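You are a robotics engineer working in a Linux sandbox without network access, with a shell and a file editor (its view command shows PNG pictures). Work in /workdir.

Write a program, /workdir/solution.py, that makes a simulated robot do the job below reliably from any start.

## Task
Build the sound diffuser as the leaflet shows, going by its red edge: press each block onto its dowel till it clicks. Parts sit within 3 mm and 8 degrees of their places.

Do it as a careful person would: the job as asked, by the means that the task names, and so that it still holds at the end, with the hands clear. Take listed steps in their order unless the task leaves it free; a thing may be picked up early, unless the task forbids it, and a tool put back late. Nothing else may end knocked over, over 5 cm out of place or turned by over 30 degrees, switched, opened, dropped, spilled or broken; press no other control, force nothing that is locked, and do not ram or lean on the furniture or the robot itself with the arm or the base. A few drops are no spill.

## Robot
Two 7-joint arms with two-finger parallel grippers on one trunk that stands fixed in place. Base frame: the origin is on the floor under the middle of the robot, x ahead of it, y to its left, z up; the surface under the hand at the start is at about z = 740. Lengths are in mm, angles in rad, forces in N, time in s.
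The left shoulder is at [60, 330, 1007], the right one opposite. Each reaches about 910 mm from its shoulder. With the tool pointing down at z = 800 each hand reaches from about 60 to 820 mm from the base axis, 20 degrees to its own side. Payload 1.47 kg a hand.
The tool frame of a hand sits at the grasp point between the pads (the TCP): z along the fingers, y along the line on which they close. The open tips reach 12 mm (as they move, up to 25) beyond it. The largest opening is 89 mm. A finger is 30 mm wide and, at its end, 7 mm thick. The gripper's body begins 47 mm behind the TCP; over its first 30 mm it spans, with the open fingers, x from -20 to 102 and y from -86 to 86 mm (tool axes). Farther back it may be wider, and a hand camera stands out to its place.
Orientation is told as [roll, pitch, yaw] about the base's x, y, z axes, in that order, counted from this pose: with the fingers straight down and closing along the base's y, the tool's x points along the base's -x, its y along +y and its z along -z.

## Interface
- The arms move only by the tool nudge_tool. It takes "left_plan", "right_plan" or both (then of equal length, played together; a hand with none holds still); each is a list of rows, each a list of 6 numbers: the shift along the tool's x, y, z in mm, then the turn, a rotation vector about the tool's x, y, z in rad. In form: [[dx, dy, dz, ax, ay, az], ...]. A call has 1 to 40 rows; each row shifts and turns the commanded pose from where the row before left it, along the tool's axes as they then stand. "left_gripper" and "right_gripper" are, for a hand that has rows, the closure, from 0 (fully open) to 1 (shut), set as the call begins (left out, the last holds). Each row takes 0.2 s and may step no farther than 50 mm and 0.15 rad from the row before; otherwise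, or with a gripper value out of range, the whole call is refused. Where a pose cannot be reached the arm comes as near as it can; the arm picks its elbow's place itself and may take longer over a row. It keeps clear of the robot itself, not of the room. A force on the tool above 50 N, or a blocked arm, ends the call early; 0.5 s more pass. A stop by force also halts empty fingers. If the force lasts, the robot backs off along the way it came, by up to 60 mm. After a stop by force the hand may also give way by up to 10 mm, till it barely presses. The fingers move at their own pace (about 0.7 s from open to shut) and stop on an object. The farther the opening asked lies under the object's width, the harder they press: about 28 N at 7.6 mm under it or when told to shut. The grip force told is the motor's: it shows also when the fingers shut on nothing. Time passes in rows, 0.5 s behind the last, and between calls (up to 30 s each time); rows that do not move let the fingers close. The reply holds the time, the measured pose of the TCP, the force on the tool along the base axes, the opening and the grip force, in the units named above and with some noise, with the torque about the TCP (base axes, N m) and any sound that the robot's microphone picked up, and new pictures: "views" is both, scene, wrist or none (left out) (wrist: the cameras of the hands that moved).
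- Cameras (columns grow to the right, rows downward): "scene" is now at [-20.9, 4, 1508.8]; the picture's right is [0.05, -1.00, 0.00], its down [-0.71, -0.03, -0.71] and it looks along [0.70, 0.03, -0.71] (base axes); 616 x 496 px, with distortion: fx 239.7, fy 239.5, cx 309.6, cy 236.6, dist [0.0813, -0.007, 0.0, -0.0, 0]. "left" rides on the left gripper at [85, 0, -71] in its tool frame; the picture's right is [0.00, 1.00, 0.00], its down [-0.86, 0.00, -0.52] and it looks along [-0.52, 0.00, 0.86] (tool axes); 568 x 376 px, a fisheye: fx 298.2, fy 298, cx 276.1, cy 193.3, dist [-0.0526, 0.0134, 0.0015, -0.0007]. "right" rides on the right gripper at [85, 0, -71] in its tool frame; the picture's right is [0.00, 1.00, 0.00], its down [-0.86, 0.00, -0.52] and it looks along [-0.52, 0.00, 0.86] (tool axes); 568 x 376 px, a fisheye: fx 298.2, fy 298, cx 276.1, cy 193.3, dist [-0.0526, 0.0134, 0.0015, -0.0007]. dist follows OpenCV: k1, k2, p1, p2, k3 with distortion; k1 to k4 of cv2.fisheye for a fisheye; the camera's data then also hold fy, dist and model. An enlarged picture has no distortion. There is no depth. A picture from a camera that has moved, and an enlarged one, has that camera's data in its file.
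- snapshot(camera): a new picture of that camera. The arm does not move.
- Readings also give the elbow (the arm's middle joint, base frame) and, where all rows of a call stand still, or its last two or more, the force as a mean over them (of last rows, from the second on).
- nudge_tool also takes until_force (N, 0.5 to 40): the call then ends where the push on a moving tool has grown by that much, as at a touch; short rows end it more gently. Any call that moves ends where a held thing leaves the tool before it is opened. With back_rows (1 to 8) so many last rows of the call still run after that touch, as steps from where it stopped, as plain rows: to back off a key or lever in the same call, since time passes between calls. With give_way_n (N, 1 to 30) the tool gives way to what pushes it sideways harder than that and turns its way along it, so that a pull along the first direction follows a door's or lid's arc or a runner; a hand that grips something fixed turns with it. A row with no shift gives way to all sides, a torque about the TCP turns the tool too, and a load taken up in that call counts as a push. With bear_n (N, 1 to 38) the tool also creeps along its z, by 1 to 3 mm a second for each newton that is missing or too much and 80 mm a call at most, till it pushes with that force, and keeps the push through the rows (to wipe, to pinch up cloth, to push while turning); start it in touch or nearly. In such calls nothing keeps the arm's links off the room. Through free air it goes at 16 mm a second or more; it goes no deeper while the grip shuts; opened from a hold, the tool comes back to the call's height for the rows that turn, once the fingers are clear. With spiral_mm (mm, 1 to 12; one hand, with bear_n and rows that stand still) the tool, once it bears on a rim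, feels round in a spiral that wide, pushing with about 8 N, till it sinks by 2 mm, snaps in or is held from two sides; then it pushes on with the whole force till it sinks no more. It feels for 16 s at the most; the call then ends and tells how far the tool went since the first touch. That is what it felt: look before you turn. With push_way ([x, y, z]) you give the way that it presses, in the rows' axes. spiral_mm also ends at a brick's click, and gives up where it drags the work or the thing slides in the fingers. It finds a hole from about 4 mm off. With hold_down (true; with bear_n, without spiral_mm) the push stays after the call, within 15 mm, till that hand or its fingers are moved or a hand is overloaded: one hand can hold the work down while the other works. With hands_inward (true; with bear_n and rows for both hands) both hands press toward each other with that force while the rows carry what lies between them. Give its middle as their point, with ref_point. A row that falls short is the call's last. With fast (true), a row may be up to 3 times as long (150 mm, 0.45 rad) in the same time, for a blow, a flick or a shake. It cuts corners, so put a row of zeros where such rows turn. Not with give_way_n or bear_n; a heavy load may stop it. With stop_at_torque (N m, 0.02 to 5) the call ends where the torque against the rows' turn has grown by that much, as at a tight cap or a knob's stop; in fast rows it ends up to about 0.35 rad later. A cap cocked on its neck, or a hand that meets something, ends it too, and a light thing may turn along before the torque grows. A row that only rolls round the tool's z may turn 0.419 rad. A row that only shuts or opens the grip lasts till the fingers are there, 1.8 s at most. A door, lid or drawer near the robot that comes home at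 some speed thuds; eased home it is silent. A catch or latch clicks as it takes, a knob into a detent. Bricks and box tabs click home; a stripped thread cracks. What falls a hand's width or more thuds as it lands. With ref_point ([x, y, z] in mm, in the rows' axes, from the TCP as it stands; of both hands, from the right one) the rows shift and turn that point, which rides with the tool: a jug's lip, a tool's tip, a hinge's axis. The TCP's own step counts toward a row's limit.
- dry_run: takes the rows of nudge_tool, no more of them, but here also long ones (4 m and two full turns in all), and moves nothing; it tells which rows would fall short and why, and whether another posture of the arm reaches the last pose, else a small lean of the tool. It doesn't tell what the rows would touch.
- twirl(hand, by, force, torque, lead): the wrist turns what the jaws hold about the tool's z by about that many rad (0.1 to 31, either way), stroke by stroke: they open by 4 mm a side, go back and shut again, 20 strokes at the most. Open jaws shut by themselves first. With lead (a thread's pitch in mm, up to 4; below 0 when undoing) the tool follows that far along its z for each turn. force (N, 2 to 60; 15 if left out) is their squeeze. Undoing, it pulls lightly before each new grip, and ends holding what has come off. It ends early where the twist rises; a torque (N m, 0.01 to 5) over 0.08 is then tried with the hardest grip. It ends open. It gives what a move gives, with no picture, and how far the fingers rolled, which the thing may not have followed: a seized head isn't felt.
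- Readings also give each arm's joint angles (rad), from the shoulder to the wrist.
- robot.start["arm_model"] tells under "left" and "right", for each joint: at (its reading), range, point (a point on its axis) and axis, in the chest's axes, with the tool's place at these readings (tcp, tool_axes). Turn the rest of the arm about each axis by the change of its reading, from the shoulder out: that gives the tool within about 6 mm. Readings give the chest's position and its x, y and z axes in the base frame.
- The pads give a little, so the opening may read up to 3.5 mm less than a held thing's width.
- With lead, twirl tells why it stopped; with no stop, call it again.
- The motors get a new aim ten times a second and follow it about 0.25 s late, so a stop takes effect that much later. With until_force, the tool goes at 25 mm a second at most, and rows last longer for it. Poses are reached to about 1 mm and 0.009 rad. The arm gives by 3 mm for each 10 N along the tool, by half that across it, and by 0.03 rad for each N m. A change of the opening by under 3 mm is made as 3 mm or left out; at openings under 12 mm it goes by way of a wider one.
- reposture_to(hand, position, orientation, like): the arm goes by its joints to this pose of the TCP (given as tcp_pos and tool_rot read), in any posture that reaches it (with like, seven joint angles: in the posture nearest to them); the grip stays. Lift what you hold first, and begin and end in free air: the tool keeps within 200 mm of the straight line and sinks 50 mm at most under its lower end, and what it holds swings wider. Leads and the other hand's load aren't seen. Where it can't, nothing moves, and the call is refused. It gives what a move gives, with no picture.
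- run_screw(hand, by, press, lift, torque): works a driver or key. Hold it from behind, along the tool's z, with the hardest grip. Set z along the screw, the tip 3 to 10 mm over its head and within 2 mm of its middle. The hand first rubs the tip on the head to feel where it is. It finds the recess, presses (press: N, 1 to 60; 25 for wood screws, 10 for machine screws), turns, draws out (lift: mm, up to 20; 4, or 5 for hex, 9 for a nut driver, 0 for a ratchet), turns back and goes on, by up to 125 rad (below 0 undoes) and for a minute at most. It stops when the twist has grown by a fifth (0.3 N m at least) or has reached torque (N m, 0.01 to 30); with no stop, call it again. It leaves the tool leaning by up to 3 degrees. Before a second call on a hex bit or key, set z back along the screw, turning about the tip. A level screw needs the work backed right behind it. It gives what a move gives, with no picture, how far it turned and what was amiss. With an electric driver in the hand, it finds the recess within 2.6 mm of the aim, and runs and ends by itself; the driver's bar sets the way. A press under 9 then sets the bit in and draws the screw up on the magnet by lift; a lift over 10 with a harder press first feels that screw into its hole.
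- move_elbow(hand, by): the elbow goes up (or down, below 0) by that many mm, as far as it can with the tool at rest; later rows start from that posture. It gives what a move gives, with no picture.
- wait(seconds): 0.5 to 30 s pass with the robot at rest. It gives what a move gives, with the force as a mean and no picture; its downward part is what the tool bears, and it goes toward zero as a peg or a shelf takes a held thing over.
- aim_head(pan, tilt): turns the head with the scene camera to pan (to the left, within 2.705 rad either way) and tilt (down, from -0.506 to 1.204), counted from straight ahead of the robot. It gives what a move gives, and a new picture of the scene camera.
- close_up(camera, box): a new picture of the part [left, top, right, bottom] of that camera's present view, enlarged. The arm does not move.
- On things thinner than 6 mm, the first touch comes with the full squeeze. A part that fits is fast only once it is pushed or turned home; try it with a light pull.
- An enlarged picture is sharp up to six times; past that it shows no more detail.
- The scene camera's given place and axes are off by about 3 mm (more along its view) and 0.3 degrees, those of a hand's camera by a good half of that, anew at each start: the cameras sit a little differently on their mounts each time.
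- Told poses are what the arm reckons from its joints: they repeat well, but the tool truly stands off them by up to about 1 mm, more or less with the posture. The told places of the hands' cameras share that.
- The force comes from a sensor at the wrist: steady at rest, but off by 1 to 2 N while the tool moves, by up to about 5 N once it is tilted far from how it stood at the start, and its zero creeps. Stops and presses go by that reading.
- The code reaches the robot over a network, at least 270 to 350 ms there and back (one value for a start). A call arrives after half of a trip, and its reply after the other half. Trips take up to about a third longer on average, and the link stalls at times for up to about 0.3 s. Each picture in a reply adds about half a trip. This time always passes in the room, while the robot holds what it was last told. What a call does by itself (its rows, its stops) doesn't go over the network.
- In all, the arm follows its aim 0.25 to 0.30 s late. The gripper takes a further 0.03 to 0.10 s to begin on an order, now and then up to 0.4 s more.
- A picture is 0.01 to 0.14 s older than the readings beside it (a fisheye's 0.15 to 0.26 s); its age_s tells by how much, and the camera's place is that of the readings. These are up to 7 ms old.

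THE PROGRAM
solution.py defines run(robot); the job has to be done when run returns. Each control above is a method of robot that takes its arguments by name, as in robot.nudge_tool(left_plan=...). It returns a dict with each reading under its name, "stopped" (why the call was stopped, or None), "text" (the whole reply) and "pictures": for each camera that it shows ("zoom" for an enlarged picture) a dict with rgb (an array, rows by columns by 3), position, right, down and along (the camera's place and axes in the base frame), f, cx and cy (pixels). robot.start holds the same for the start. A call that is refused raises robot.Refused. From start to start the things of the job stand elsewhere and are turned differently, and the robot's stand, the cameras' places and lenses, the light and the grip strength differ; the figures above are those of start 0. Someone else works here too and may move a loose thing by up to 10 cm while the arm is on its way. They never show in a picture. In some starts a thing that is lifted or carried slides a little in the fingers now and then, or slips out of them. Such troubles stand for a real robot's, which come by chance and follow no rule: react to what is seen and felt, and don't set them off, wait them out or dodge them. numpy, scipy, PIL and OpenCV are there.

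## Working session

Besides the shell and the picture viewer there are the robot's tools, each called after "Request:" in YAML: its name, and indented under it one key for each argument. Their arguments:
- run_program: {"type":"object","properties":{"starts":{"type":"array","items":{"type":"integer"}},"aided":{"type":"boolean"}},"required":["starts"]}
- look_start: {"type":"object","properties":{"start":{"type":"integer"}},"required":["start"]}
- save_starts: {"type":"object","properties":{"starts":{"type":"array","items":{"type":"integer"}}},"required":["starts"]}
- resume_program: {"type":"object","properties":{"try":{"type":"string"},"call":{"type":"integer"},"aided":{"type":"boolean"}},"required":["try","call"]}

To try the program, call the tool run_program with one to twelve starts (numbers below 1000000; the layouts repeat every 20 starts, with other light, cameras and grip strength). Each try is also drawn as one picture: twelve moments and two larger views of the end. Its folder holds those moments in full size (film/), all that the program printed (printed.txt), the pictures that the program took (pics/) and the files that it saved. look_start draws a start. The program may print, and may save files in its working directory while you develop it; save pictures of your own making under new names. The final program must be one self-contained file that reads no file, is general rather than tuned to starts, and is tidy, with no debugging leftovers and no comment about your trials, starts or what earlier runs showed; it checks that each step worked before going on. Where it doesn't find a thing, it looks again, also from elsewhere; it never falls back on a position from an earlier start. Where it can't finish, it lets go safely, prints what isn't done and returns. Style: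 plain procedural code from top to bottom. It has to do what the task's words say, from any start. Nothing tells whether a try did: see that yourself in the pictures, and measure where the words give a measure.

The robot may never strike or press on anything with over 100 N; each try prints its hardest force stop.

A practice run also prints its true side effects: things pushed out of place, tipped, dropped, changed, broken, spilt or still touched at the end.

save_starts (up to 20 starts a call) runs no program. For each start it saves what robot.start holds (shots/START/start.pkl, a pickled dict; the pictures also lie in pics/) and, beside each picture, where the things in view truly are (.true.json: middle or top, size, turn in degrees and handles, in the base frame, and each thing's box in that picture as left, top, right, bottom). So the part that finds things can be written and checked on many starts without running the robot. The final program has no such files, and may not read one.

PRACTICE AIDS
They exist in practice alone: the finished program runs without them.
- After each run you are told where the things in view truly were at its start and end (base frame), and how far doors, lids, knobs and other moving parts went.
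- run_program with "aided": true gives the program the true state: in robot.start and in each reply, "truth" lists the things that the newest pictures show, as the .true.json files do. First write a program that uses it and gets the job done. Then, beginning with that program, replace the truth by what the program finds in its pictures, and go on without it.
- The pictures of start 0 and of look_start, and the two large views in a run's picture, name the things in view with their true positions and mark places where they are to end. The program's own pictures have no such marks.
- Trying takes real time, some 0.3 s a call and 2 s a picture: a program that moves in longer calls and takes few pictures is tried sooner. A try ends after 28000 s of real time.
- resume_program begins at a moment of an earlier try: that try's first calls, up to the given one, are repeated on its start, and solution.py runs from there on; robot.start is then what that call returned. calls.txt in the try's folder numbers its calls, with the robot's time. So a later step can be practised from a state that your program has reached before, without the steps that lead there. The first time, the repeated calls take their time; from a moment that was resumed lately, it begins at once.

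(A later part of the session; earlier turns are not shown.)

View /workdir/runs/002_start1/pics/000_scene.png

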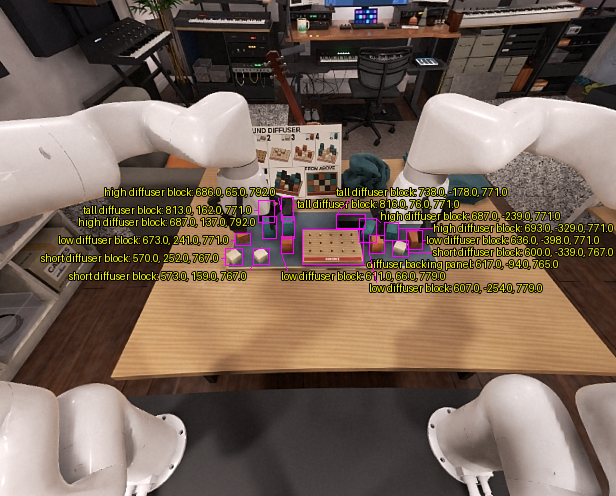

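```bash
cd /workdir && python3 -c "
import json,pickle
for s in range(20):
    th={}
    for c in ['scene','left','right']:
        for t in json.load(open(f'shots/{s}/pics/000_{c}.true.json'))['things']:
            th[(t['name'],tuple(t['centre']))]=t
    st=pickle.load(open(f'shots/{s}/start.pkl','rb'))
    print('---',s,len(th),st['left_tcp_pos'],st['right_tcp_pos'],st['chest position'],st['pictures']['scene']['position'],st['head pan, tilt'])
    for t in th.values():
        print('  ',t['name'][:16].ljust(16),t['centre'],t['size'],t['yaw'],t['tilt'],t['foot_top_z'], {k:v for k,v in t.items() if k not in ('name','centre','size','yaw','tilt','foot_top_z','box')} or '')
"

```

```text
--- 0 16 [378.3, 573.1, 1091.7] [440.2, -255.4, 1061.8] [0.1, 0.1, 1007.0] [ -20.9    4.  1508.8] [0.049, 0.787]
   diffuser backing [616.0, -50.0, 765.0] [214.0, 155.0, 27.0] -90.0 0 [752.0, 779.0] 
   tall diffuser bl [815.0, 156.0, 771.0] [38.0, 38.0, 105.0] -71.0 90 [752.0, 790.0] 
   tall diffuser bl [796.0, -227.0, 771.0] [38.0, 38.0, 105.0] 73.0 90 [752.0, 790.0] 
   tall diffuser bl [759.0, 182.0, 804.0] [38.0, 38.0, 105.0] -90.0 0 [752.0, 857.0] 
   tall diffuser bl [790.0, -301.0, 771.0] [38.0, 38.0, 105.0] -81.0 90 [752.0, 790.0] 
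   high diffuser bl [705.0, 111.0, 771.0] [38.0, 38.0, 80.0] 31.0 90 [752.0, 790.0] 
   high diffuser bl [729.0, -214.0, 771.0] [38.0, 38.0, 80.0] -94.0 90 [752.0, 790.0] 
   high diffuser bl [731.0, 241.0, 771.0] [38.0, 38.0, 80.0] -70.0 90 [752.0, 790.0] 
   high diffuser bl [674.0, -308.0, 771.0] [38.0, 38.0, 80.0] 109.0 90 [752.0, 790.0] 
   low diffuser blo [651.0, -379.0, 771.0] [38.0, 38.0, 55.0] 176.0 90 [752.0, 790.0] 
   low diffuser blo [739.0, 319.0, 771.0] [38.0, 38.0, 55.0] 70.0 90 [752.0, 790.0] 
   low diffuser blo [575.0, 117.0, 771.0] [38.0, 38.0, 55.0] 36.0 90 [752.0, 790.0] 
   low diffuser blo [610.0, -224.0, 771.0] [38.0, 38.0, 55.0] -148.0 90 [752.0, 790.0] 
   short diffuser b [592.0, 224.0, 767.0] [38.0, 38.0, 30.0] 80.0 0 [752.0, 782.0] 
   short diffuser b [575.0, -285.0, 767.0] [38.0, 38.0, 30.0] 170.0 0 [752.0, 782.0] 
   short diffuser b [626.0, 286.0, 767.0] [38.0, 38.0, 30.0] -178.0 0 [752.0, 782.0] 
--- 1 16 [444.7, 128.5, 1052.5] [404.2, -225.4, 1058.5] [0.0, 0.0, 1007.1] [-2.2500e+01 -1.2000e+00  1.5061e+03] [-0.014, 0.824]
   diffuser backing [617.0, -94.0, 765.0] [214.0, 155.0, 27.0] -91.0 0 [752.0, 779.0] 
   tall diffuser bl [816.0, 76.0, 771.0] [38.0, 38.0, 105.0] -1.0 90 [752.0, 790.0] 
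   tall diffuser bl [738.0, -178.0, 771.0] [38.0, 38.0, 105.0] -94.0 90 [752.0, 790.0] 
   tall diffuser bl [813.0, 162.0, 771.0] [38.0, 38.0, 105.0] -6.0 90 [752.0, 790.0] 
   tall diffuser bl [756.0, -328.0, 804.0] [38.0, 38.0, 105.0] -91.0 0 [752.0, 857.0] 
   high diffuser bl [686.0, 65.0, 792.0] [38.0, 38.0, 80.0] -91.0 0 [752.0, 832.0] 
   high diffuser bl [687.0, -239.0, 771.0] [38.0, 38.0, 80.0] 155.0 90 [752.0, 790.0] 
   high diffuser bl [687.0, 137.0, 792.0] [38.0, 38.0, 80.0] -91.0 0 [752.0, 832.0] 
   high diffuser bl [693.0, -329.0, 771.0] [38.0, 38.0, 80.0] -15.0 90 [752.0, 790.0] 
   low diffuser blo [636.0, -398.0, 771.0] [38.0, 38.0, 55.0] -1.0 90 [752.0, 790.0] 
   low diffuser blo [673.0, 241.0, 771.0] [38.0, 38.0, 55.0] 26.0 90 [752.0, 790.0] 
   low diffuser blo [611.0, 66.0, 779.0] [38.0, 38.0, 55.0] -91.0 0 [752.0, 807.0] 
   low diffuser blo [607.0, -254.0, 779.0] [38.0, 38.0, 55.0] -91.0 0 [752.0, 807.0] 
   short diffuser b [573.0, 159.0, 767.0] [38.0, 38.0, 30.0] 127.0 0 [752.0, 782.0] 
   short diffuser b [600.0, -339.0, 767.0] [38.0, 38.0, 30.0] -124.0 0 [752.0, 782.0] 
   short diffuser b [570.0, 252.0, 767.0] [38.0, 38.0, 30.0] 43.0 0 [752.0, 782.0] 
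--- 2 16 [445.0, 128.3, 1021.7] [367.4, -281.0, 1090.5] [-0.0, -0.0, 1007.0] [ -14.5  -10.6 1524.2] [-0.122, 0.607]
   diffuser backing [616.0, -100.0, 765.0] [214.0, 155.0, 27.0] -90.0 0 [752.0, 779.0] 
   tall diffuser bl [820.0, 18.0, 771.0] [38.0, 38.0, 105.0] 11.0 90 [752.0, 790.0] 
   tall diffuser bl [790.0, -265.0, 771.0] [38.0, 38.0, 105.0] 81.0 90 [752.0, 790.0] 
   tall diffuser bl [782.0, 112.0, 771.0] [38.0, 38.0, 105.0] -92.0 90 [752.0, 790.0] 
   tall diffuser bl [779.0, -351.0, 771.0] [38.0, 38.0, 105.0] -73.0 90 [752.0, 790.0] 
   high diffuser bl [703.0, 68.0, 771.0] [38.0, 38.0, 80.0] -69.0 90 [752.0, 790.0] 
   high diffuser bl [703.0, -271.0, 771.0] [38.0, 38.0, 80.0] -90.0 90 [752.0, 790.0] 
   high diffuser bl [684.0, 132.0, 792.0] [38.0, 38.0, 80.0] -90.0 0 [752.0, 832.0] 
   high diffuser bl [684.0, -332.0, 792.0] [38.0, 38.0, 80.0] -90.0 0 [752.0, 832.0] 
   low diffuser blo [678.0, -449.0, 771.0] [38.0, 38.0, 55.0] 156.0 90 [752.0, 790.0] 
   low diffuser blo [684.0, 204.0, 779.0] [38.0, 38.0, 55.0] -90.0 0 [752.0, 807.0] 
   low diffuser blo [609.0, 60.0, 779.0] [38.0, 38.0, 55.0] -90.0 0 [752.0, 807.0] 
   low diffuser blo [609.0, -260.0, 779.0] [38.0, 38.0, 55.0] -90.0 0 [752.0, 807.0] 
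   short diffuser b [589.0, 123.0, 767.0] [38.0, 38.0, 30.0] 81.0 0 [752.0, 782.0] 
   short diffuser b [597.0, -384.0, 767.0] [38.0, 38.0, 30.0] -99.0 0 [752.0, 782.0] 
   short diffuser b [631.0, 264.0, 767.0] [38.0, 38.0, 30.0] -131.0 0 [752.0, 782.0] 
--- 3 16 [427.0, 178.7, 1003.6] [391.0, -247.3, 1071.4] [-0.1, 0.0, 1007.2] [ -20.3    3.9 1509.9] [0.049, 0.777]
   diffuser backing [616.0, -50.0, 765.0] [214.0, 155.0, 27.0] -90.0 0 [752.0, 779.0] 
   tall diffuser bl [743.0, 128.0, 771.0] [38.0, 38.0, 105.0] -143.0 90 [752.0, 790.0] 
   tall diffuser bl [785.0, -162.0, 771.0] [38.0, 38.0, 105.0] 94.0 90 [752.0, 790.0] 
   tall diffuser bl [803.0, 200.0, 771.0] [38.0, 38.0, 105.0] -14.0 90 [752.0, 790.0] 
   tall diffuser bl [784.0, -310.0, 771.0] [38.0, 38.0, 105.0] 74.0 90 [752.0, 790.0] 
   high diffuser bl [674.0, 124.0, 771.0] [38.0, 38.0, 80.0] 46.0 90 [752.0, 790.0] 
   high diffuser bl [684.0, -210.0, 792.0] [38.0, 38.0, 80.0] -90.0 0 [752.0, 832.0] 
   high diffuser bl [683.0, 234.0, 771.0] [38.0, 38.0, 80.0] -1.0 90 [752.0, 790.0] 
   high diffuser bl [684.0, -282.0, 792.0] [38.0, 38.0, 80.0] -90.0 0 [752.0, 832.0] 
   low diffuser blo [697.0, -417.0, 771.0] [38.0, 38.0, 55.0] -80.0 90 [752.0, 790.0] 
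   low diffuser blo [634.0, 308.0, 771.0] [38.0, 38.0, 55.0] 133.0 90 [752.0, 790.0] 
   low diffuser blo [595.0, 120.0, 771.0] [38.0, 38.0, 55.0] 120.0 90 [752.0, 790.0] 
   low diffuser blo [590.0, -224.0, 771.0] [38.0, 38.0, 55.0] 92.0 90 [752.0, 790.0] 
   short diffuser b [609.0, 182.0, 767.0] [38.0, 38.0, 30.0] -90.0 0 [752.0, 782.0] 
   short diffuser b [566.0, -297.0, 767.0] [38.0, 38.0, 30.0] 49.0 0 [752.0, 782.0] 
   short diffuser b [551.0, 297.0, 767.0] [38.0, 38.0, 30.0] 175.0 0 [752.0, 782.0] 
--- 4 16 [367.3, 136.5, 1100.3] [427.5, -177.5, 1057.4] [-0.1, -0.2, 1007.0] [ -21.6    1.8 1507.5] [0.023, 0.805]
   diffuser backing [616.0, -50.0, 765.0] [214.0, 155.0, 27.0] -90.0 0 [752.0, 779.0] 
   tall diffuser bl [759.0, 110.0, 804.0] [38.0, 38.0, 105.0] -90.0 0 [752.0, 857.0] 
   tall diffuser bl [759.0, -210.0, 804.0] [38.0, 38.0, 105.0] -90.0 0 [752.0, 857.0] 
   tall diffuser bl [772.0, 197.0, 771.0] [38.0, 38.0, 105.0] -72.0 90 [752.0, 790.0] 
   tall diffuser bl [791.0, -275.0, 771.0] [38.0, 38.0, 105.0] -98.0 90 [752.0, 790.0] 
   high diffuser bl [682.0, 127.0, 771.0] [38.0, 38.0, 80.0] -171.0 90 [752.0, 790.0] 
   high diffuser bl [734.0, -132.0, 771.0] [38.0, 38.0, 80.0] -91.0 90 [752.0, 790.0] 
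   high diffuser bl [684.0, 182.0, 792.0] [38.0, 38.0, 80.0] -90.0 0 [752.0, 832.0] 
   high diffuser bl [684.0, -227.0, 771.0] [38.0, 38.0, 80.0] -159.0 90 [752.0, 790.0] 
   low diffuser blo [742.0, -379.0, 771.0] [38.0, 38.0, 55.0] 160.0 90 [752.0, 790.0] 
   low diffuser blo [677.0, 304.0, 771.0] [38.0, 38.0, 55.0] 160.0 90 [752.0, 790.0] 
   low diffuser blo [572.0, 120.0, 771.0] [38.0, 38.0, 55.0] 88.0 90 [752.0, 790.0] 
   low diffuser blo [609.0, -210.0, 779.0] [38.0, 38.0, 55.0] -90.0 0 [752.0, 807.0] 
   short diffuser b [563.0, 185.0, 767.0] [38.0, 38.0, 30.0] 162.0 0 [752.0, 782.0] 
   short diffuser b [603.0, -268.0, 767.0] [38.0, 38.0, 30.0] 112.0 0 [752.0, 782.0] 
   short diffuser b [533.0, 283.0, 767.0] [38.0, 38.0, 30.0] -154.0 0 [752.0, 782.0] 
--- 5 16 [474.8, 245.0, 1000.9] [439.6, -145.6, 1007.7] [-0.1, 0.2, 1006.9] [ -13.6   -5.1 1523.1] [-0.058, 0.614]
   diffuser backing [618.0, 61.0, 765.0] [214.0, 155.0, 27.0] -91.0 0 [752.0, 779.0] 
   tall diffuser bl [763.0, 219.0, 804.0] [38.0, 38.0, 105.0] -91.0 0 [752.0, 857.0] 
   tall diffuser bl [738.0, -112.0, 771.0] [38.0, 38.0, 105.0] -98.0 90 [752.0, 790.0] 
   tall diffuser bl [792.0, 318.0, 771.0] [38.0, 38.0, 105.0] 76.0 90 [752.0, 790.0] 
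   tall diffuser bl [777.0, -173.0, 771.0] [38.0, 38.0, 105.0] -144.0 90 [752.0, 790.0] 
   high diffuser bl [688.0, 220.0, 792.0] [38.0, 38.0, 80.0] -91.0 0 [752.0, 832.0] 
   high diffuser bl [683.0, -100.0, 792.0] [38.0, 38.0, 80.0] -91.0 0 [752.0, 832.0] 
   high diffuser bl [680.0, 319.0, 771.0] [38.0, 38.0, 80.0] 45.0 90 [752.0, 790.0] 
   high diffuser bl [682.0, -172.0, 792.0] [38.0, 38.0, 80.0] -91.0 0 [752.0, 832.0] 
   low diffuser blo [630.0, -257.0, 771.0] [38.0, 38.0, 55.0] -69.0 90 [752.0, 790.0] 
   low diffuser blo [699.0, 403.0, 771.0] [38.0, 38.0, 55.0] 125.0 90 [752.0, 790.0] 
   low diffuser blo [613.0, 221.0, 779.0] [38.0, 38.0, 55.0] -91.0 0 [752.0, 807.0] 
   low diffuser blo [608.0, -99.0, 779.0] [38.0, 38.0, 55.0] -91.0 0 [752.0, 807.0] 
   short diffuser b [565.0, 287.0, 767.0] [38.0, 38.0, 30.0] 167.0 0 [752.0, 782.0] 
   short diffuser b [585.0, -190.0, 767.0] [38.0, 38.0, 30.0] -39.0 0 [752.0, 782.0] 
   short diffuser b [589.0, 366.0, 767.0] [38.0, 38.0, 30.0] -25.0 0 [752.0, 782.0] 
--- 6 16 [425.9, 179.6, 1060.1] [350.7, -175.3, 1096.8] [0.2, -0.1, 1007.0] [-2.4000e+01 -1.3000e+00  1.5035e+03] [-0.017, 0.855]
   diffuser backing [596.0, 2.0, 765.0] [214.0, 155.0, 27.0] -25.0 0 [752.0, 779.0] 
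   tall diffuser bl [762.0, 167.0, 804.0] [38.0, 38.0, 105.0] -90.0 0 [752.0, 857.0] 
   tall diffuser bl [792.0, -152.0, 771.0] [38.0, 38.0, 105.0] -94.0 90 [752.0, 790.0] 
   tall diffuser bl [789.0, 275.0, 771.0] [38.0, 38.0, 105.0] -92.0 90 [752.0, 790.0] 
   tall diffuser bl [759.0, -225.0, 804.0] [38.0, 38.0, 105.0] -90.0 0 [752.0, 857.0] 
   high diffuser bl [655.0, 174.0, 771.0] [38.0, 38.0, 80.0] 178.0 90 [752.0, 790.0] 
   high diffuser bl [674.0, -171.0, 771.0] [38.0, 38.0, 80.0] -6.0 90 [752.0, 790.0] 
   high diffuser bl [688.0, 239.0, 792.0] [38.0, 38.0, 80.0] -90.0 0 [752.0, 832.0] 
   high diffuser bl [684.0, -225.0, 792.0] [38.0, 38.0, 80.0] -90.0 0 [752.0, 832.0] 
   low diffuser blo [624.0, -314.0, 771.0] [38.0, 38.0, 55.0] 83.0 90 [752.0, 790.0] 
   low diffuser blo [718.0, 326.0, 771.0] [38.0, 38.0, 55.0] -176.0 90 [752.0, 790.0] 
   low diffuser blo [566.0, 175.0, 771.0] [38.0, 38.0, 55.0] -158.0 90 [752.0, 790.0] 
   low diffuser blo [609.0, -152.0, 779.0] [38.0, 38.0, 55.0] -90.0 0 [752.0, 807.0] 
   short diffuser b [577.0, 294.0, 767.0] [38.0, 38.0, 30.0] 70.0 0 [752.0, 782.0] 
   short diffuser b [581.0, -244.0, 767.0] [38.0, 38.0, 30.0] 16.0 0 [752.0, 782.0] 
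   short diffuser b [592.0, 368.0, 767.0] [38.0, 38.0, 30.0] -78.0 0 [752.0, 782.0] 
--- 7 16 [422.3, 189.5, 1013.0] [422.5, -189.1, 1063.3] [0.2, 0.0, 1006.9] [-2.1400e+01  3.0000e-01  1.5077e+03] [0.005, 0.803]
   diffuser backing [618.0, 8.0, 765.0] [214.0, 155.0, 27.0] -90.0 0 [752.0, 779.0] 
   tall diffuser bl [803.0, 162.0, 771.0] [38.0, 38.0, 105.0] -19.0 90 [752.0, 790.0] 
   tall diffuser bl [786.0, -124.0, 771.0] [38.0, 38.0, 105.0] -96.0 90 [752.0, 790.0] 
   tall diffuser bl [793.0, 252.0, 771.0] [38.0, 38.0, 105.0] -74.0 90 [752.0, 790.0] 
   tall diffuser bl [761.0, -224.0, 804.0] [38.0, 38.0, 105.0] -90.0 0 [752.0, 857.0] 
   high diffuser bl [685.0, 168.0, 792.0] [38.0, 38.0, 80.0] -90.0 0 [752.0, 832.0] 
   high diffuser bl [685.0, -152.0, 792.0] [38.0, 38.0, 80.0] -90.0 0 [752.0, 832.0] 
   high diffuser bl [687.0, 220.0, 771.0] [38.0, 38.0, 80.0] 172.0 90 [752.0, 790.0] 
   high diffuser bl [674.0, -236.0, 771.0] [38.0, 38.0, 80.0] 11.0 90 [752.0, 790.0] 
   low diffuser blo [667.0, -361.0, 771.0] [38.0, 38.0, 55.0] -68.0 90 [752.0, 790.0] 
   low diffuser blo [638.0, 367.0, 771.0] [38.0, 38.0, 55.0] 42.0 90 [752.0, 790.0] 
   low diffuser blo [583.0, 158.0, 771.0] [38.0, 38.0, 55.0] -150.0 90 [752.0, 790.0] 
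   low diffuser blo [614.0, -202.0, 771.0] [38.0, 38.0, 55.0] 134.0 90 [752.0, 790.0] 
   short diffuser b [606.0, 223.0, 767.0] [38.0, 38.0, 30.0] -9.0 0 [752.0, 782.0] 
   short diffuser b [603.0, -274.0, 767.0] [38.0, 38.0, 30.0] -138.0 0 [752.0, 782.0] 
   short diffuser b [572.0, 301.0, 767.0] [38.0, 38.0, 30.0] -18.0 0 [752.0, 782.0] 
--- 8 16 [409.8, 525.1, 1067.9] [475.7, -409.1, 1029.3] [0.2, -0.2, 1007.0] [ -27.2  -21.6 1503.5] [-0.283, 0.855]
   diffuser backing [608.0, -141.0, 765.0] [214.0, 155.0, 27.0] -89.0 0 [752.0, 779.0] 
   tall diffuser bl [800.0, -55.0, 771.0] [38.0, 38.0, 105.0] 31.0 90 [752.0, 790.0] 
   tall diffuser bl [731.0, -193.0, 771.0] [38.0, 38.0, 105.0] -99.0 90 [752.0, 790.0] 
   tall diffuser bl [734.0, 52.0, 771.0] [38.0, 38.0, 105.0] -117.0 90 [752.0, 790.0] 
   tall diffuser bl [756.0, -369.0, 804.0] [38.0, 38.0, 105.0] -89.0 0 [752.0, 857.0] 
   high diffuser bl [671.0, 21.0, 792.0] [38.0, 38.0, 80.0] -89.0 0 [752.0, 832.0] 
   high diffuser bl [687.0, -301.0, 771.0] [38.0, 38.0, 80.0] 148.0 90 [752.0, 790.0] 
   high diffuser bl [651.0, 78.0, 771.0] [38.0, 38.0, 80.0] 160.0 90 [752.0, 790.0] 
   high diffuser bl [681.0, -371.0, 792.0] [38.0, 38.0, 80.0] -89.0 0 [752.0, 832.0] 
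   low diffuser blo [652.0, -458.0, 771.0] [38.0, 38.0, 55.0] 162.0 90 [752.0, 790.0] 
   low diffuser blo [681.0, 151.0, 771.0] [38.0, 38.0, 55.0] 97.0 90 [752.0, 790.0] 
   low diffuser blo [566.0, 5.0, 771.0] [38.0, 38.0, 55.0] 76.0 90 [752.0, 790.0] 
   low diffuser blo [604.0, -301.0, 779.0] [38.0, 38.0, 55.0] -89.0 0 [752.0, 807.0] 
   short diffuser b [581.0, 67.0, 767.0] [38.0, 38.0, 30.0] 105.0 0 [752.0, 782.0] 
   short diffuser b [606.0, -373.0, 767.0] [38.0, 38.0, 30.0] -89.0 0 [752.0, 782.0] 
   short diffuser b [598.0, 188.0, 767.0] [38.0, 38.0, 30.0] 93.0 0 [752.0, 782.0] 
--- 9 16 [500.3, 98.3, 1053.1] [378.9, -264.5, 1076.3] [0.3, -0.2, 1006.8] [-2.1400e+01 -6.0000e-01  1.5077e+03] [-0.009, 0.801]
   diffuser backing [647.0, -88.0, 765.0] [214.0, 155.0, 27.0] -91.0 0 [752.0, 779.0] 
   tall diffuser bl [824.0, 116.0, 771.0] [38.0, 38.0, 105.0] -43.0 90 [752.0, 790.0] 
   tall diffuser bl [777.0, -223.0, 771.0] [38.0, 38.0, 105.0] 55.0 90 [752.0, 790.0] 
   tall diffuser bl [823.0, 184.0, 771.0] [38.0, 38.0, 105.0] 82.0 90 [752.0, 790.0] 
   tall diffuser bl [786.0, -323.0, 804.0] [38.0, 38.0, 105.0] -91.0 0 [752.0, 857.0] 
   high diffuser bl [724.0, 85.0, 771.0] [38.0, 38.0, 80.0] -18.0 90 [752.0, 790.0] 
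   high diffuser bl [712.0, -249.0, 792.0] [38.0, 38.0, 80.0] -91.0 0 [752.0, 832.0] 
   high diffuser bl [718.0, 143.0, 792.0] [38.0, 38.0, 80.0] -91.0 0 [752.0, 832.0] 
   high diffuser bl [711.0, -321.0, 792.0] [38.0, 38.0, 80.0] -91.0 0 [752.0, 832.0] 
   low diffuser blo [759.0, -388.0, 771.0] [38.0, 38.0, 55.0] -125.0 90 [752.0, 790.0] 
   low diffuser blo [732.0, 268.0, 771.0] [38.0, 38.0, 55.0] 163.0 90 [752.0, 790.0] 
   low diffuser blo [626.0, 83.0, 771.0] [38.0, 38.0, 55.0] -6.0 90 [752.0, 790.0] 
   low diffuser blo [637.0, -248.0, 779.0] [38.0, 38.0, 55.0] -91.0 0 [752.0, 807.0] 
   short diffuser b [650.0, 156.0, 767.0] [38.0, 38.0, 30.0] -42.0 0 [752.0, 782.0] 
   short diffuser b [636.0, -320.0, 767.0] [38.0, 38.0, 30.0] -91.0 0 [752.0, 782.0] 
   short diffuser b [587.0, 255.0, 767.0] [38.0, 38.0, 30.0] -114.0 0 [752.0, 782.0] 
--- 10 16 [371.6, 581.5, 1073.9] [359.3, -156.2, 1088.5] [0.2, 0.1, 1006.9] [ -29.   -16.9 1499.3] [-0.229, 0.909]
   diffuser backing [595.0, -36.0, 765.0] [214.0, 155.0, 27.0] -89.0 0 [752.0, 779.0] 
   tall diffuser bl [801.0, 45.0, 771.0] [38.0, 38.0, 105.0] -2.0 90 [752.0, 790.0] 
   tall diffuser bl [722.0, -140.0, 771.0] [38.0, 38.0, 105.0] -108.0 90 [752.0, 790.0] 
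   tall diffuser bl [756.0, 228.0, 771.0] [38.0, 38.0, 105.0] -20.0 90 [752.0, 790.0] 
   tall diffuser bl [770.0, -242.0, 771.0] [38.0, 38.0, 105.0] -84.0 90 [752.0, 790.0] 
   high diffuser bl [661.0, 125.0, 792.0] [38.0, 38.0, 80.0] -89.0 0 [752.0, 832.0] 
   high diffuser bl [664.0, -185.0, 771.0] [38.0, 38.0, 80.0] 93.0 90 [752.0, 790.0] 
   high diffuser bl [660.0, 197.0, 792.0] [38.0, 38.0, 80.0] -89.0 0 [752.0, 832.0] 
   high diffuser bl [648.0, -280.0, 771.0] [38.0, 38.0, 80.0] 57.0 90 [752.0, 790.0] 
   low diffuser blo [696.0, -372.0, 771.0] [38.0, 38.0, 55.0] 145.0 90 [752.0, 790.0] 
   low diffuser blo [699.0, 276.0, 771.0] [38.0, 38.0, 55.0] -178.0 90 [752.0, 790.0] 
   low diffuser blo [560.0, 127.0, 771.0] [38.0, 38.0, 55.0] 36.0 90 [752.0, 790.0] 
   low diffuser blo [560.0, -190.0, 771.0] [38.0, 38.0, 55.0] 64.0 90 [752.0, 790.0] 
   short diffuser b [585.0, 196.0, 767.0] [38.0, 38.0, 30.0] -89.0 0 [752.0, 782.0] 
   short diffuser b [571.0, -270.0, 767.0] [38.0, 38.0, 30.0] 83.0 0 [752.0, 782.0] 
   short diffuser b [597.0, 278.0, 767.0] [38.0, 38.0, 30.0] -126.0 0 [752.0, 782.0] 
--- 11 16 [352.8, 169.0, 1101.6] [412.6, -209.6, 1073.2] [0.0, -0.0, 1006.9] [ -22.5   -4.3 1506.1] [-0.054, 0.822]
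   diffuser backing [614.0, -30.0, 765.0] [214.0, 155.0, 27.0] -91.0 0 [752.0, 779.0] 
   tall diffuser bl [804.0, 63.0, 771.0] [38.0, 38.0, 105.0] 9.0 90 [752.0, 790.0] 
   tall diffuser bl [752.0, -194.0, 804.0] [38.0, 38.0, 105.0] -91.0 0 [752.0, 857.0] 
   tall diffuser bl [791.0, 227.0, 771.0] [38.0, 38.0, 105.0] -103.0 90 [752.0, 790.0] 
   tall diffuser bl [788.0, -253.0, 771.0] [38.0, 38.0, 105.0] -5.0 90 [752.0, 790.0] 
   high diffuser bl [685.0, 128.0, 792.0] [38.0, 38.0, 80.0] -91.0 0 [752.0, 832.0] 
   high diffuser bl [689.0, -181.0, 771.0] [38.0, 38.0, 80.0] 136.0 90 [752.0, 790.0] 
   high diffuser bl [720.0, 194.0, 771.0] [38.0, 38.0, 80.0] 57.0 90 [752.0, 790.0] 
   high diffuser bl [676.0, -264.0, 792.0] [38.0, 38.0, 80.0] -91.0 0 [752.0, 832.0] 
   low diffuser blo [730.0, -362.0, 771.0] [38.0, 38.0, 55.0] -45.0 90 [752.0, 790.0] 
   low diffuser blo [734.0, 268.0, 771.0] [38.0, 38.0, 55.0] 94.0 90 [752.0, 790.0] 
   low diffuser blo [591.0, 128.0, 771.0] [38.0, 38.0, 55.0] 34.0 90 [752.0, 790.0] 
   low diffuser blo [602.0, -190.0, 779.0] [38.0, 38.0, 55.0] -91.0 0 [752.0, 807.0] 
   short diffuser b [612.0, 202.0, 767.0] [38.0, 38.0, 30.0] -91.0 0 [752.0, 782.0] 
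   short diffuser b [609.0, -314.0, 767.0] [38.0, 38.0, 30.0] 85.0 0 [752.0, 782.0] 
   short diffuser b [673.0, 320.0, 767.0] [38.0, 38.0, 30.0] 91.0 0 [752.0, 782.0] 
--- 12 16 [380.1, 93.7, 1066.4] [422.2, -189.5, 1035.2] [-0.0, 0.1, 1007.2] [ -23.4   -4.9 1504.8] [-0.063, 0.838]
   diffuser backing [618.0, 1.0, 765.0] [214.0, 155.0, 27.0] -6.0 0 [752.0, 779.0] 
   tall diffuser bl [758.0, 148.0, 771.0] [38.0, 38.0, 105.0] 176.0 90 [752.0, 790.0] 
   tall diffuser bl [778.0, -219.0, 771.0] [38.0, 38.0, 105.0] 147.0 90 [752.0, 790.0] 
   tall diffuser bl [749.0, 227.0, 771.0] [38.0, 38.0, 105.0] 88.0 90 [752.0, 790.0] 
   tall diffuser bl [759.0, -271.0, 804.0] [38.0, 38.0, 105.0] -91.0 0 [752.0, 857.0] 
   high diffuser bl [678.0, 128.0, 771.0] [38.0, 38.0, 80.0] 80.0 90 [752.0, 790.0] 
   high diffuser bl [685.0, -199.0, 792.0] [38.0, 38.0, 80.0] -91.0 0 [752.0, 832.0] 
   high diffuser bl [689.0, 193.0, 792.0] [38.0, 38.0, 80.0] -91.0 0 [752.0, 832.0] 
   high diffuser bl [684.0, -271.0, 792.0] [38.0, 38.0, 80.0] -91.0 0 [752.0, 832.0] 
   low diffuser blo [695.0, -367.0, 771.0] [38.0, 38.0, 55.0] -31.0 90 [752.0, 790.0] 
   low diffuser blo [683.0, 318.0, 771.0] [38.0, 38.0, 55.0] 141.0 90 [752.0, 790.0] 
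   low diffuser blo [607.0, 132.0, 771.0] [38.0, 38.0, 55.0] 164.0 90 [752.0, 790.0] 
   low diffuser blo [576.0, -219.0, 771.0] [38.0, 38.0, 55.0] -89.0 90 [752.0, 790.0] 
   short diffuser b [604.0, 196.0, 767.0] [38.0, 38.0, 30.0] -98.0 0 [752.0, 782.0] 
   short diffuser b [618.0, -311.0, 767.0] [38.0, 38.0, 30.0] 24.0 0 [752.0, 782.0] 
   short diffuser b [585.0, 260.0, 767.0] [38.0, 38.0, 30.0] -125.0 0 [752.0, 782.0] 
--- 13 16 [432.7, 164.3, 1048.1] [429.1, -175.4, 1051.9] [-0.2, -0.1, 1007.1] [ -24.8    4.  1502.5] [0.052, 0.867]
   diffuser backing [609.0, -44.0, 765.0] [214.0, 155.0, 27.0] -89.0 0 [752.0, 779.0] 
   tall diffuser bl [802.0, 122.0, 771.0] [38.0, 38.0, 105.0] -1.0 90 [752.0, 790.0] 
   tall diffuser bl [789.0, -90.0, 771.0] [38.0, 38.0, 105.0] 80.0 90 [752.0, 790.0] 
   tall diffuser bl [803.0, 192.0, 771.0] [38.0, 38.0, 105.0] 18.0 90 [752.0, 790.0] 
   tall diffuser bl [756.0, -273.0, 804.0] [38.0, 38.0, 105.0] -89.0 0 [752.0, 857.0] 
   high diffuser bl [673.0, 117.0, 792.0] [38.0, 38.0, 80.0] -89.0 0 [752.0, 832.0] 
   high diffuser bl [727.0, -116.0, 771.0] [38.0, 38.0, 80.0] 52.0 90 [752.0, 790.0] 
   high diffuser bl [725.0, 217.0, 771.0] [38.0, 38.0, 80.0] -180.0 90 [752.0, 790.0] 
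   high diffuser bl [681.0, -275.0, 792.0] [38.0, 38.0, 80.0] -89.0 0 [752.0, 832.0] 
   low diffuser blo [683.0, -347.0, 779.0] [38.0, 38.0, 55.0] -89.0 0 [752.0, 807.0] 
   low diffuser blo [728.0, 290.0, 771.0] [38.0, 38.0, 55.0] 19.0 90 [752.0, 790.0] 
   low diffuser blo [610.0, 130.0, 771.0] [38.0, 38.0, 55.0] 120.0 90 [752.0, 790.0] 
   low diffuser blo [563.0, -216.0, 771.0] [38.0, 38.0, 55.0] -54.0 90 [752.0, 790.0] 
   short diffuser b [596.0, 188.0, 767.0] [38.0, 38.0, 30.0] -89.0 0 [752.0, 782.0] 
   short diffuser b [606.0, -276.0, 767.0] [38.0, 38.0, 30.0] -89.0 0 [752.0, 782.0] 
   short diffuser b [557.0, 309.0, 767.0] [38.0, 38.0, 30.0] 74.0 0 [752.0, 782.0] 
--- 14 16 [438.8, 147.2, 1049.6] [416.4, -201.8, 1085.3] [-0.0, -0.1, 1007.1] [-2.4200e+01 -4.0000e-01  1.5033e+03] [-0.005, 0.857]
   diffuser backing [586.0, -35.0, 765.0] [214.0, 155.0, 27.0] -173.0 0 [752.0, 779.0] 
   tall diffuser bl [806.0, 62.0, 771.0] [38.0, 38.0, 105.0] 18.0 90 [752.0, 790.0] 
   tall diffuser bl [785.0, -173.0, 771.0] [38.0, 38.0, 105.0] -1.0 90 [752.0, 790.0] 
   tall diffuser bl [787.0, 219.0, 771.0] [38.0, 38.0, 105.0] -75.0 90 [752.0, 790.0] 
   tall diffuser bl [753.0, -279.0, 804.0] [38.0, 38.0, 105.0] -91.0 0 [752.0, 857.0] 
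   high diffuser bl [731.0, 128.0, 771.0] [38.0, 38.0, 80.0] 5.0 90 [752.0, 790.0] 
   high diffuser bl [702.0, -172.0, 771.0] [38.0, 38.0, 80.0] 68.0 90 [752.0, 790.0] 
   high diffuser bl [688.0, 186.0, 792.0] [38.0, 38.0, 80.0] -91.0 0 [752.0, 832.0] 
   high diffuser bl [678.0, -278.0, 792.0] [38.0, 38.0, 80.0] -91.0 0 [752.0, 832.0] 
   low diffuser blo [652.0, -414.0, 771.0] [38.0, 38.0, 55.0] -78.0 90 [752.0, 790.0] 
   low diffuser blo [691.0, 309.0, 771.0] [38.0, 38.0, 55.0] 18.0 90 [752.0, 790.0] 
   low diffuser blo [582.0, 131.0, 771.0] [38.0, 38.0, 55.0] 164.0 90 [752.0, 790.0] 
   low diffuser blo [604.0, -204.0, 779.0] [38.0, 38.0, 55.0] -91.0 0 [752.0, 807.0] 
   short diffuser b [634.0, 200.0, 767.0] [38.0, 38.0, 30.0] -106.0 0 [752.0, 782.0] 
   short diffuser b [572.0, -292.0, 767.0] [38.0, 38.0, 30.0] -33.0 0 [752.0, 782.0] 
   short diffuser b [595.0, 301.0, 767.0] [38.0, 38.0, 30.0] -34.0 0 [752.0, 782.0] 
--- 15 16 [481.1, 113.8, 1009.8] [416.0, -203.2, 1038.3] [0.1, -0.0, 1007.0] [ -22.4    4.3 1506.3] [0.054, 0.82]
   diffuser backing [613.0, -67.0, 765.0] [214.0, 155.0, 27.0] -92.0 0 [752.0, 779.0] 
   tall diffuser bl [759.0, 110.0, 804.0] [38.0, 38.0, 105.0] -90.0 0 [752.0, 857.0] 
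   tall diffuser bl [754.0, -153.0, 771.0] [38.0, 38.0, 105.0] -148.0 90 [752.0, 790.0] 
   tall diffuser bl [797.0, 215.0, 771.0] [38.0, 38.0, 105.0] -70.0 90 [752.0, 790.0] 
   tall diffuser bl [759.0, -282.0, 804.0] [38.0, 38.0, 105.0] -90.0 0 [752.0, 857.0] 
   high diffuser bl [684.0, 110.0, 792.0] [38.0, 38.0, 80.0] -90.0 0 [752.0, 832.0] 
   high diffuser bl [684.0, -210.0, 792.0] [38.0, 38.0, 80.0] -90.0 0 [752.0, 832.0] 
   high diffuser bl [699.0, 186.0, 771.0] [38.0, 38.0, 80.0] -144.0 90 [752.0, 790.0] 
   high diffuser bl [684.0, -282.0, 792.0] [38.0, 38.0, 80.0] -90.0 0 [752.0, 832.0] 
   low diffuser blo [737.0, -371.0, 771.0] [38.0, 38.0, 55.0] -31.0 90 [752.0, 790.0] 
   low diffuser blo [686.0, 294.0, 771.0] [38.0, 38.0, 55.0] -136.0 90 [752.0, 790.0] 
   low diffuser blo [624.0, 116.0, 771.0] [38.0, 38.0, 55.0] 178.0 90 [752.0, 790.0] 
   low diffuser blo [564.0, -226.0, 771.0] [38.0, 38.0, 55.0] -96.0 90 [752.0, 790.0] 
   short diffuser b [621.0, 174.0, 767.0] [38.0, 38.0, 30.0] 111.0 0 [752.0, 782.0] 
   short diffuser b [596.0, -291.0, 767.0] [38.0, 38.0, 30.0] 50.0 0 [752.0, 782.0] 
   short diffuser b [557.0, 272.0, 767.0] [38.0, 38.0, 30.0] 10.0 0 [752.0, 782.0] 
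--- 16 16 [419.7, 194.9, 1080.7] [434.3, -160.1, 997.3] [-0.2, -0.2, 1007.0] [ -21.9    7.5 1507.6] [0.093, 0.803]
   diffuser backing [604.0, 81.0, 765.0] [214.0, 155.0, 27.0] -93.0 0 [752.0, 779.0] 
   tall diffuser bl [800.0, 215.0, 771.0] [38.0, 38.0, 105.0] -6.0 90 [752.0, 790.0] 
   tall diffuser bl [771.0, -34.0, 771.0] [38.0, 38.0, 105.0] 96.0 90 [752.0, 790.0] 
   tall diffuser bl [769.0, 327.0, 771.0] [38.0, 38.0, 105.0] 155.0 90 [752.0, 790.0] 
   tall diffuser bl [744.0, -114.0, 771.0] [38.0, 38.0, 105.0] -76.0 90 [752.0, 790.0] 
   high diffuser bl [679.0, 238.0, 792.0] [38.0, 38.0, 80.0] -93.0 0 [752.0, 832.0] 
   high diffuser bl [664.0, -82.0, 792.0] [38.0, 38.0, 80.0] -93.0 0 [752.0, 832.0] 
   high diffuser bl [667.0, 307.0, 771.0] [38.0, 38.0, 80.0] -1.0 90 [752.0, 790.0] 
   high diffuser bl [674.0, -157.0, 771.0] [38.0, 38.0, 80.0] -154.0 90 [752.0, 790.0] 
   low diffuser blo [639.0, -271.0, 771.0] [38.0, 38.0, 55.0] -46.0 90 [752.0, 790.0] 
   low diffuser blo [655.0, 383.0, 771.0] [38.0, 38.0, 55.0] 140.0 90 [752.0, 790.0] 
   low diffuser blo [589.0, 230.0, 771.0] [38.0, 38.0, 55.0] -164.0 90 [752.0, 790.0] 
   low diffuser blo [593.0, -67.0, 771.0] [38.0, 38.0, 55.0] -145.0 90 [752.0, 790.0] 
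   short diffuser b [607.0, 313.0, 767.0] [38.0, 38.0, 30.0] -93.0 0 [752.0, 782.0] 
   short diffuser b [578.0, -211.0, 767.0] [38.0, 38.0, 30.0] -120.0 0 [752.0, 782.0] 
   short diffuser b [593.0, 376.0, 767.0] [38.0, 38.0, 30.0] 86.0 0 [752.0, 782.0] 
--- 17 16 [436.6, 153.9, 1070.4] [391.7, -246.3, 1075.2] [-0.1, 0.0, 1007.0] [ -17.5   10.8 1516.8] [0.127, 0.693]
   diffuser backing [616.0, -50.0, 765.0] [214.0, 155.0, 27.0] -90.0 0 [752.0, 779.0] 
   tall diffuser bl [802.0, 80.0, 771.0] [38.0, 38.0, 105.0] 10.0 90 [752.0, 790.0] 
   tall diffuser bl [759.0, -174.0, 771.0] [38.0, 38.0, 105.0] 150.0 90 [752.0, 790.0] 
   tall diffuser bl [759.0, 182.0, 804.0] [38.0, 38.0, 105.0] -90.0 0 [752.0, 857.0] 
   tall diffuser bl [799.0, -294.0, 771.0] [38.0, 38.0, 105.0] -33.0 90 [752.0, 790.0] 
   high diffuser bl [684.0, 110.0, 792.0] [38.0, 38.0, 80.0] -90.0 0 [752.0, 832.0] 
   high diffuser bl [742.0, -111.0, 771.0] [38.0, 38.0, 80.0] -25.0 90 [752.0, 790.0] 
   high diffuser bl [698.0, 191.0, 771.0] [38.0, 38.0, 80.0] -134.0 90 [752.0, 790.0] 
   high diffuser bl [684.0, -282.0, 792.0] [38.0, 38.0, 80.0] -90.0 0 [752.0, 832.0] 
   low diffuser blo [635.0, -349.0, 771.0] [38.0, 38.0, 55.0] 128.0 90 [752.0, 790.0] 
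   low diffuser blo [724.0, 319.0, 771.0] [38.0, 38.0, 55.0] 96.0 90 [752.0, 790.0] 
   low diffuser blo [612.0, 120.0, 771.0] [38.0, 38.0, 55.0] 114.0 90 [752.0, 790.0] 
   low diffuser blo [609.0, -210.0, 779.0] [38.0, 38.0, 55.0] -90.0 0 [752.0, 807.0] 
   short diffuser b [609.0, 182.0, 767.0] [38.0, 38.0, 30.0] -90.0 0 [752.0, 782.0] 
   short diffuser b [609.0, -282.0, 767.0] [38.0, 38.0, 30.0] -90.0 0 [752.0, 782.0] 
   short diffuser b [586.0, 272.0, 767.0] [38.0, 38.0, 30.0] 135.0 0 [752.0, 782.0] 
--- 18 16 [361.9, 148.5, 1086.5] [467.5, -278.0, 1001.5] [-0.0, -0.0, 1007.0] [-2.3200e+01 -1.5000e+00  1.5049e+03] [-0.019, 0.836]
   diffuser backing [586.0, -40.0, 765.0] [214.0, 155.0, 27.0] 174.0 0 [752.0, 779.0] 
   tall diffuser bl [810.0, 74.0, 771.0] [38.0, 38.0, 105.0] -47.0 90 [752.0, 790.0] 
   tall diffuser bl [760.0, -131.0, 771.0] [38.0, 38.0, 105.0] -5.0 90 [752.0, 790.0] 
   tall diffuser bl [789.0, 238.0, 771.0] [38.0, 38.0, 105.0] 61.0 90 [752.0, 790.0] 
   tall diffuser bl [760.0, -255.0, 804.0] [38.0, 38.0, 105.0] -88.0 0 [752.0, 857.0] 
   high diffuser bl [673.0, 134.0, 792.0] [38.0, 38.0, 80.0] -88.0 0 [752.0, 832.0] 
   high diffuser bl [683.0, -186.0, 792.0] [38.0, 38.0, 80.0] -88.0 0 [752.0, 832.0] 
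   high diffuser bl [671.0, 206.0, 792.0] [38.0, 38.0, 80.0] -88.0 0 [752.0, 832.0] 
   high diffuser bl [685.0, -258.0, 792.0] [38.0, 38.0, 80.0] -88.0 0 [752.0, 832.0] 
   low diffuser blo [664.0, -365.0, 771.0] [38.0, 38.0, 55.0] 153.0 90 [752.0, 790.0] 
   low diffuser blo [670.0, 266.0, 771.0] [38.0, 38.0, 55.0] -15.0 90 [752.0, 790.0] 
   low diffuser blo [562.0, 96.0, 771.0] [38.0, 38.0, 55.0] 124.0 90 [752.0, 790.0] 
   low diffuser blo [587.0, -206.0, 771.0] [38.0, 38.0, 55.0] -115.0 90 [752.0, 790.0] 
   short diffuser b [574.0, 179.0, 767.0] [38.0, 38.0, 30.0] 125.0 0 [752.0, 782.0] 
   short diffuser b [614.0, -274.0, 767.0] [38.0, 38.0, 30.0] -103.0 0 [752.0, 782.0] 
   short diffuser b [576.0, 261.0, 767.0] [38.0, 38.0, 30.0] -82.0 0 [752.0, 782.0] 
--- 19 16 [463.3, 652.4, 1060.4] [457.1, -258.4, 996.7] [0.0, 0.0, 1006.9] [ -24.    -7.2 1504. ] [-0.091, 0.848]
   diffuser backing [614.0, -47.0, 765.0] [214.0, 155.0, 27.0] -90.0 0 [752.0, 779.0] 
   tall diffuser bl [766.0, 138.0, 771.0] [38.0, 38.0, 105.0] -5.0 90 [752.0, 790.0] 
   tall diffuser bl [766.0, -101.0, 771.0] [38.0, 38.0, 105.0] 77.0 90 [752.0, 790.0] 
   tall diffuser bl [821.0, 224.0, 771.0] [38.0, 38.0, 105.0] -20.0 90 [752.0, 790.0] 
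   tall diffuser bl [755.0, -280.0, 804.0] [38.0, 38.0, 105.0] -90.0 0 [752.0, 857.0] 
   high diffuser bl [681.0, 124.0, 771.0] [38.0, 38.0, 80.0] 78.0 90 [752.0, 790.0] 
   high diffuser bl [680.0, -207.0, 792.0] [38.0, 38.0, 80.0] -90.0 0 [752.0, 832.0] 
   high diffuser bl [684.0, 185.0, 792.0] [38.0, 38.0, 80.0] -90.0 0 [752.0, 832.0] 
   high diffuser bl [669.0, -288.0, 771.0] [38.0, 38.0, 80.0] 26.0 90 [752.0, 790.0] 
   low diffuser blo [707.0, -356.0, 771.0] [38.0, 38.0, 55.0] 40.0 90 [752.0, 790.0] 
   low diffuser blo [739.0, 263.0, 771.0] [38.0, 38.0, 55.0] 125.0 90 [752.0, 790.0] 
   low diffuser blo [617.0, 130.0, 771.0] [38.0, 38.0, 55.0] 105.0 90 [752.0, 790.0] 
   low diffuser blo [616.0, -191.0, 771.0] [38.0, 38.0, 55.0] 162.0 90 [752.0, 790.0] 
   short diffuser b [566.0, 198.0, 767.0] [38.0, 38.0, 30.0] 93.0 0 [752.0, 782.0] 
   short diffuser b [605.0, -279.0, 767.0] [38.0, 38.0, 30.0] -90.0 0 [752.0, 782.0] 
   short diffuser b [600.0, 273.0, 767.0] [38.0, 38.0, 30.0] -32.0 0 [752.0, 782.0] 
```

```bash
cd /workdir && cat > solution.py <<'EOF'
def run(robot):
    r = robot.close_up(camera="scene", box=[230, 130, 350, 220])
    print(r["text"])
    print({k: v for k, v in r["pictures"]["zoom"].items() if k != "rgb"}, r["pictures"]["zoom"]["rgb"].shape)
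    r = robot.close_up(camera="scene", box=[280, 210, 390, 290])
    r = robot.close_up(camera="scene", box=[220, 190, 330, 290])
    r = robot.close_up(camera="scene", box=[340, 190, 450, 290])
    r = robot.close_up(camera="right", box=[320, 150, 480, 270])
    print({k: v for k, v in r["pictures"]["zoom"].items() if k != "rgb"}, r["pictures"]["zoom"]["rgb"].shape)
    r = robot.close_up(camera="right", box=[170, 160, 340, 320])
    print(r.get("truth"))
EOF
```

```text
(no output)
```

Request:
run_program:
  starts: [0]
  aided: true

```text
start 0: the program ran to its end; ended at 3 s after 6 calls; force stops 0; side effects: none; picture: runs/003_start0/film.png
truly, at the start (base frame, mm): diffuser backing panel middle [616.0, -50.0, 765.0], turned -90.0 degrees; tall diffuser block middle [815.0, 156.0, 771.0], turned -71.0 degrees; tall diffuser block middle [796.0, -227.0, 771.0], turned 73.0 degrees; tall diffuser block middle [759.0, 182.0, 804.0], turned -90.0 degrees; tall diffuser block middle [790.0, -301.0, 771.0], turned -81.0 degrees; high diffuser block middle [705.0, 111.0, 771.0], turned 31.0 degrees; high diffuser block middle [729.0, -214.0, 771.0], turned -94.0 degrees; high diffuser block middle [731.0, 241.0, 771.0], turned -70.0 degrees; high diffuser block middle [674.0, -308.0, 771.0], turned 109.0 degrees; low diffuser block middle [651.0, -379.0, 771.0], turned 176.0 degrees; low diffuser block middle [739.0, 319.0, 771.0], turned 70.0 degrees; low diffuser block middle [575.0, 117.0, 771.0], turned 36.0 degrees; low diffuser block middle [610.0, -224.0, 771.0], turned -148.0 degrees; short diffuser block middle [592.0, 224.0, 767.0], turned 80.0 degrees; short diffuser block middle [575.0, -285.0, 767.0], turned 170.0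 degrees; short diffuser block middle [626.0, 286.0, 767.0], turned -178.0 degrees
truly, at the end (base frame, mm): diffuser backing panel middle [616.0, -50.0, 765.0], turned -90.0 degrees; tall diffuser block middle [815.0, 156.0, 771.0], turned -71.0 degrees; tall diffuser block middle [796.0, -227.0, 771.0], turned 73.0 degrees; tall diffuser block middle [759.0, 182.0, 804.0], turned -90.0 degrees; tall diffuser block middle [790.0, -301.0, 771.0], turned -81.0 degrees; high diffuser block middle [705.0, 111.0, 771.0], turned 31.0 degrees; high diffuser block middle [729.0, -214.0, 771.0], turned -94.0 degrees; high diffuser block middle [731.0, 241.0, 771.0], turned -70.0 degrees; high diffuser block middle [674.0, -308.0, 771.0], turned 109.0 degrees; low diffuser block middle [651.0, -379.0, 771.0], turned 176.0 degrees; low diffuser block middle [739.0, 319.0, 771.0], turned 70.0 degrees; low diffuser block middle [575.0, 117.0, 771.0], turned 36.0 degrees; low diffuser block middle [610.0, -224.0, 771.0], turned -148.0 degrees; short diffuser block middle [592.0, 224.0, 767.0], turned 80.0 degrees; short diffuser block middle [575.0, -285.0, 767.0], turned 170.0 degrees; short diffuser block middle [626.0, 286.0, 767.0], turned -178.0 degrees
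.000e-04, -8.559e-01]), 'f': 786.2, 'cx': -117.0, 'cy': 225.9, 'age_s': 0.22} (568, 568, 3)
[{'name': 'diffuser backing panel', 'centre': [616.0, -50.0, 765.0], 'size': [214.0, 155.0, 27.0], 'yaw': -90.0, 'tilt': 0, 'foot_top_z': [752.0, 779.0]}, {'name': 'tall diffuser block', 'centre': [815.0, 156.0, 771.0], 'size': [38.0, 38.0, 105.0], 'yaw': -71.0, 'tilt': 90, 'foot_top_z': [752.0, 790.0]}, {'name': 'tall diffuser block', 'centre': [796.0, -227.0, 771.0], 'size': [38.0, 38.0, 105.0], 'yaw': 73.0, 'tilt': 90, 'foot_top_z': [752.0, 790.0]}, {'name': 'tall diffuser block', 'centre': [759.0, 182.0, 804.0], 'size': [38.0, 38.0, 105.0], 'yaw': -90.0, 'tilt': 0, 'foot_top_z': [752.0, 857.0]}, {'name': 'tall diffuser block', 'centre': [790.0, -301.0, 771.0], 'size': [38.0, 38.0, 105.0], 'yaw': -81.0, 'tilt': 90, 'foot_top_z': [752.0, 790.0]}, {'name': 'high diffuser block', 'centre': [705.0, 111.0, 771.0], 'size': [38.0, 38.0, 80.0], 'yaw': 31.0, 'tilt': 90, 'foot_top_z': [752.0, 790.0]}, {'name': 'high diffuser block', 'centre': [729.0, -214.0, 771.0], 'size': [38.0, 38.0, 80.0], 'yaw': -94.0, 'tilt': 90, 'foot_top_z': [752.0, 790.0]}, {'name': 'high diffuser block', 'centre': [731.0, 241.0, 771.0], 'size': [38.0, 38.0, 80.0], 'yaw': -70.0, 'tilt': 90, 'foot_top_z': [752.0, 790.0]}, {'name': 'high diffuser block', 'centre': [674.0, -308.0, 771.0], 'size': [38.0, 38.0, 80.0], 'yaw': 109.0, 'tilt': 90, 'foot_top_z': [752.0, 790.0]}, {'name': 'low diffuser block', 'centre': [651.0, -379.0, 771.0], 'size': [38.0, 38.0, 55.0], 'yaw': 176.0, 'tilt': 90, 'foot_top_z': [752.0, 790.0]}, {'name': 'low diffuser block', 'centre': [739.0, 319.0, 771.0], 'size': [38.0, 38.0, 55.0], 'yaw': 70.0, 'tilt': 90, 'foot_top_z': [752.0, 790.0]}, {'name': 'low diffuser block', 'centre': [575.0, 117.0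, 771.0], 'size': [38.0, 38.0, 55.0], 'yaw': 36.0, 'tilt': 90, 'foot_top_z': [752.0, 790.0]}, {'name': 'low diffuser block', 'centre': [610.0, -224.0, 771.0], 'size': [38.0, 38.0, 55.0], 'yaw': -148.0, 'tilt': 90, 'foot_top_z': [752.0, 790.0]}, {'name': 'short diffuser block', 'centre': [592.0, 224.0, 767.0], 'size': [38.0, 38.0, 30.0], 'yaw': 80.0, 'tilt': 0, 'foot_top_z': [752.0, 782.0]}, {'name': 'short diffuser block', 'centre': [575.0, -285.0, 767.0], 'size': [38.0, 38.0, 30.0], 'yaw': 170.0, 'tilt': 0, 'foot_top_z': [752.0, 782.0]}, {'name': 'short diffuser block', 'centre': [626.0, 286.0, 767.0], 'size': [38.0, 38.0, 30.0], 'yaw': -178.0, 'tilt': 0, 'foot_top_z': [752.0, 782.0]}]
```

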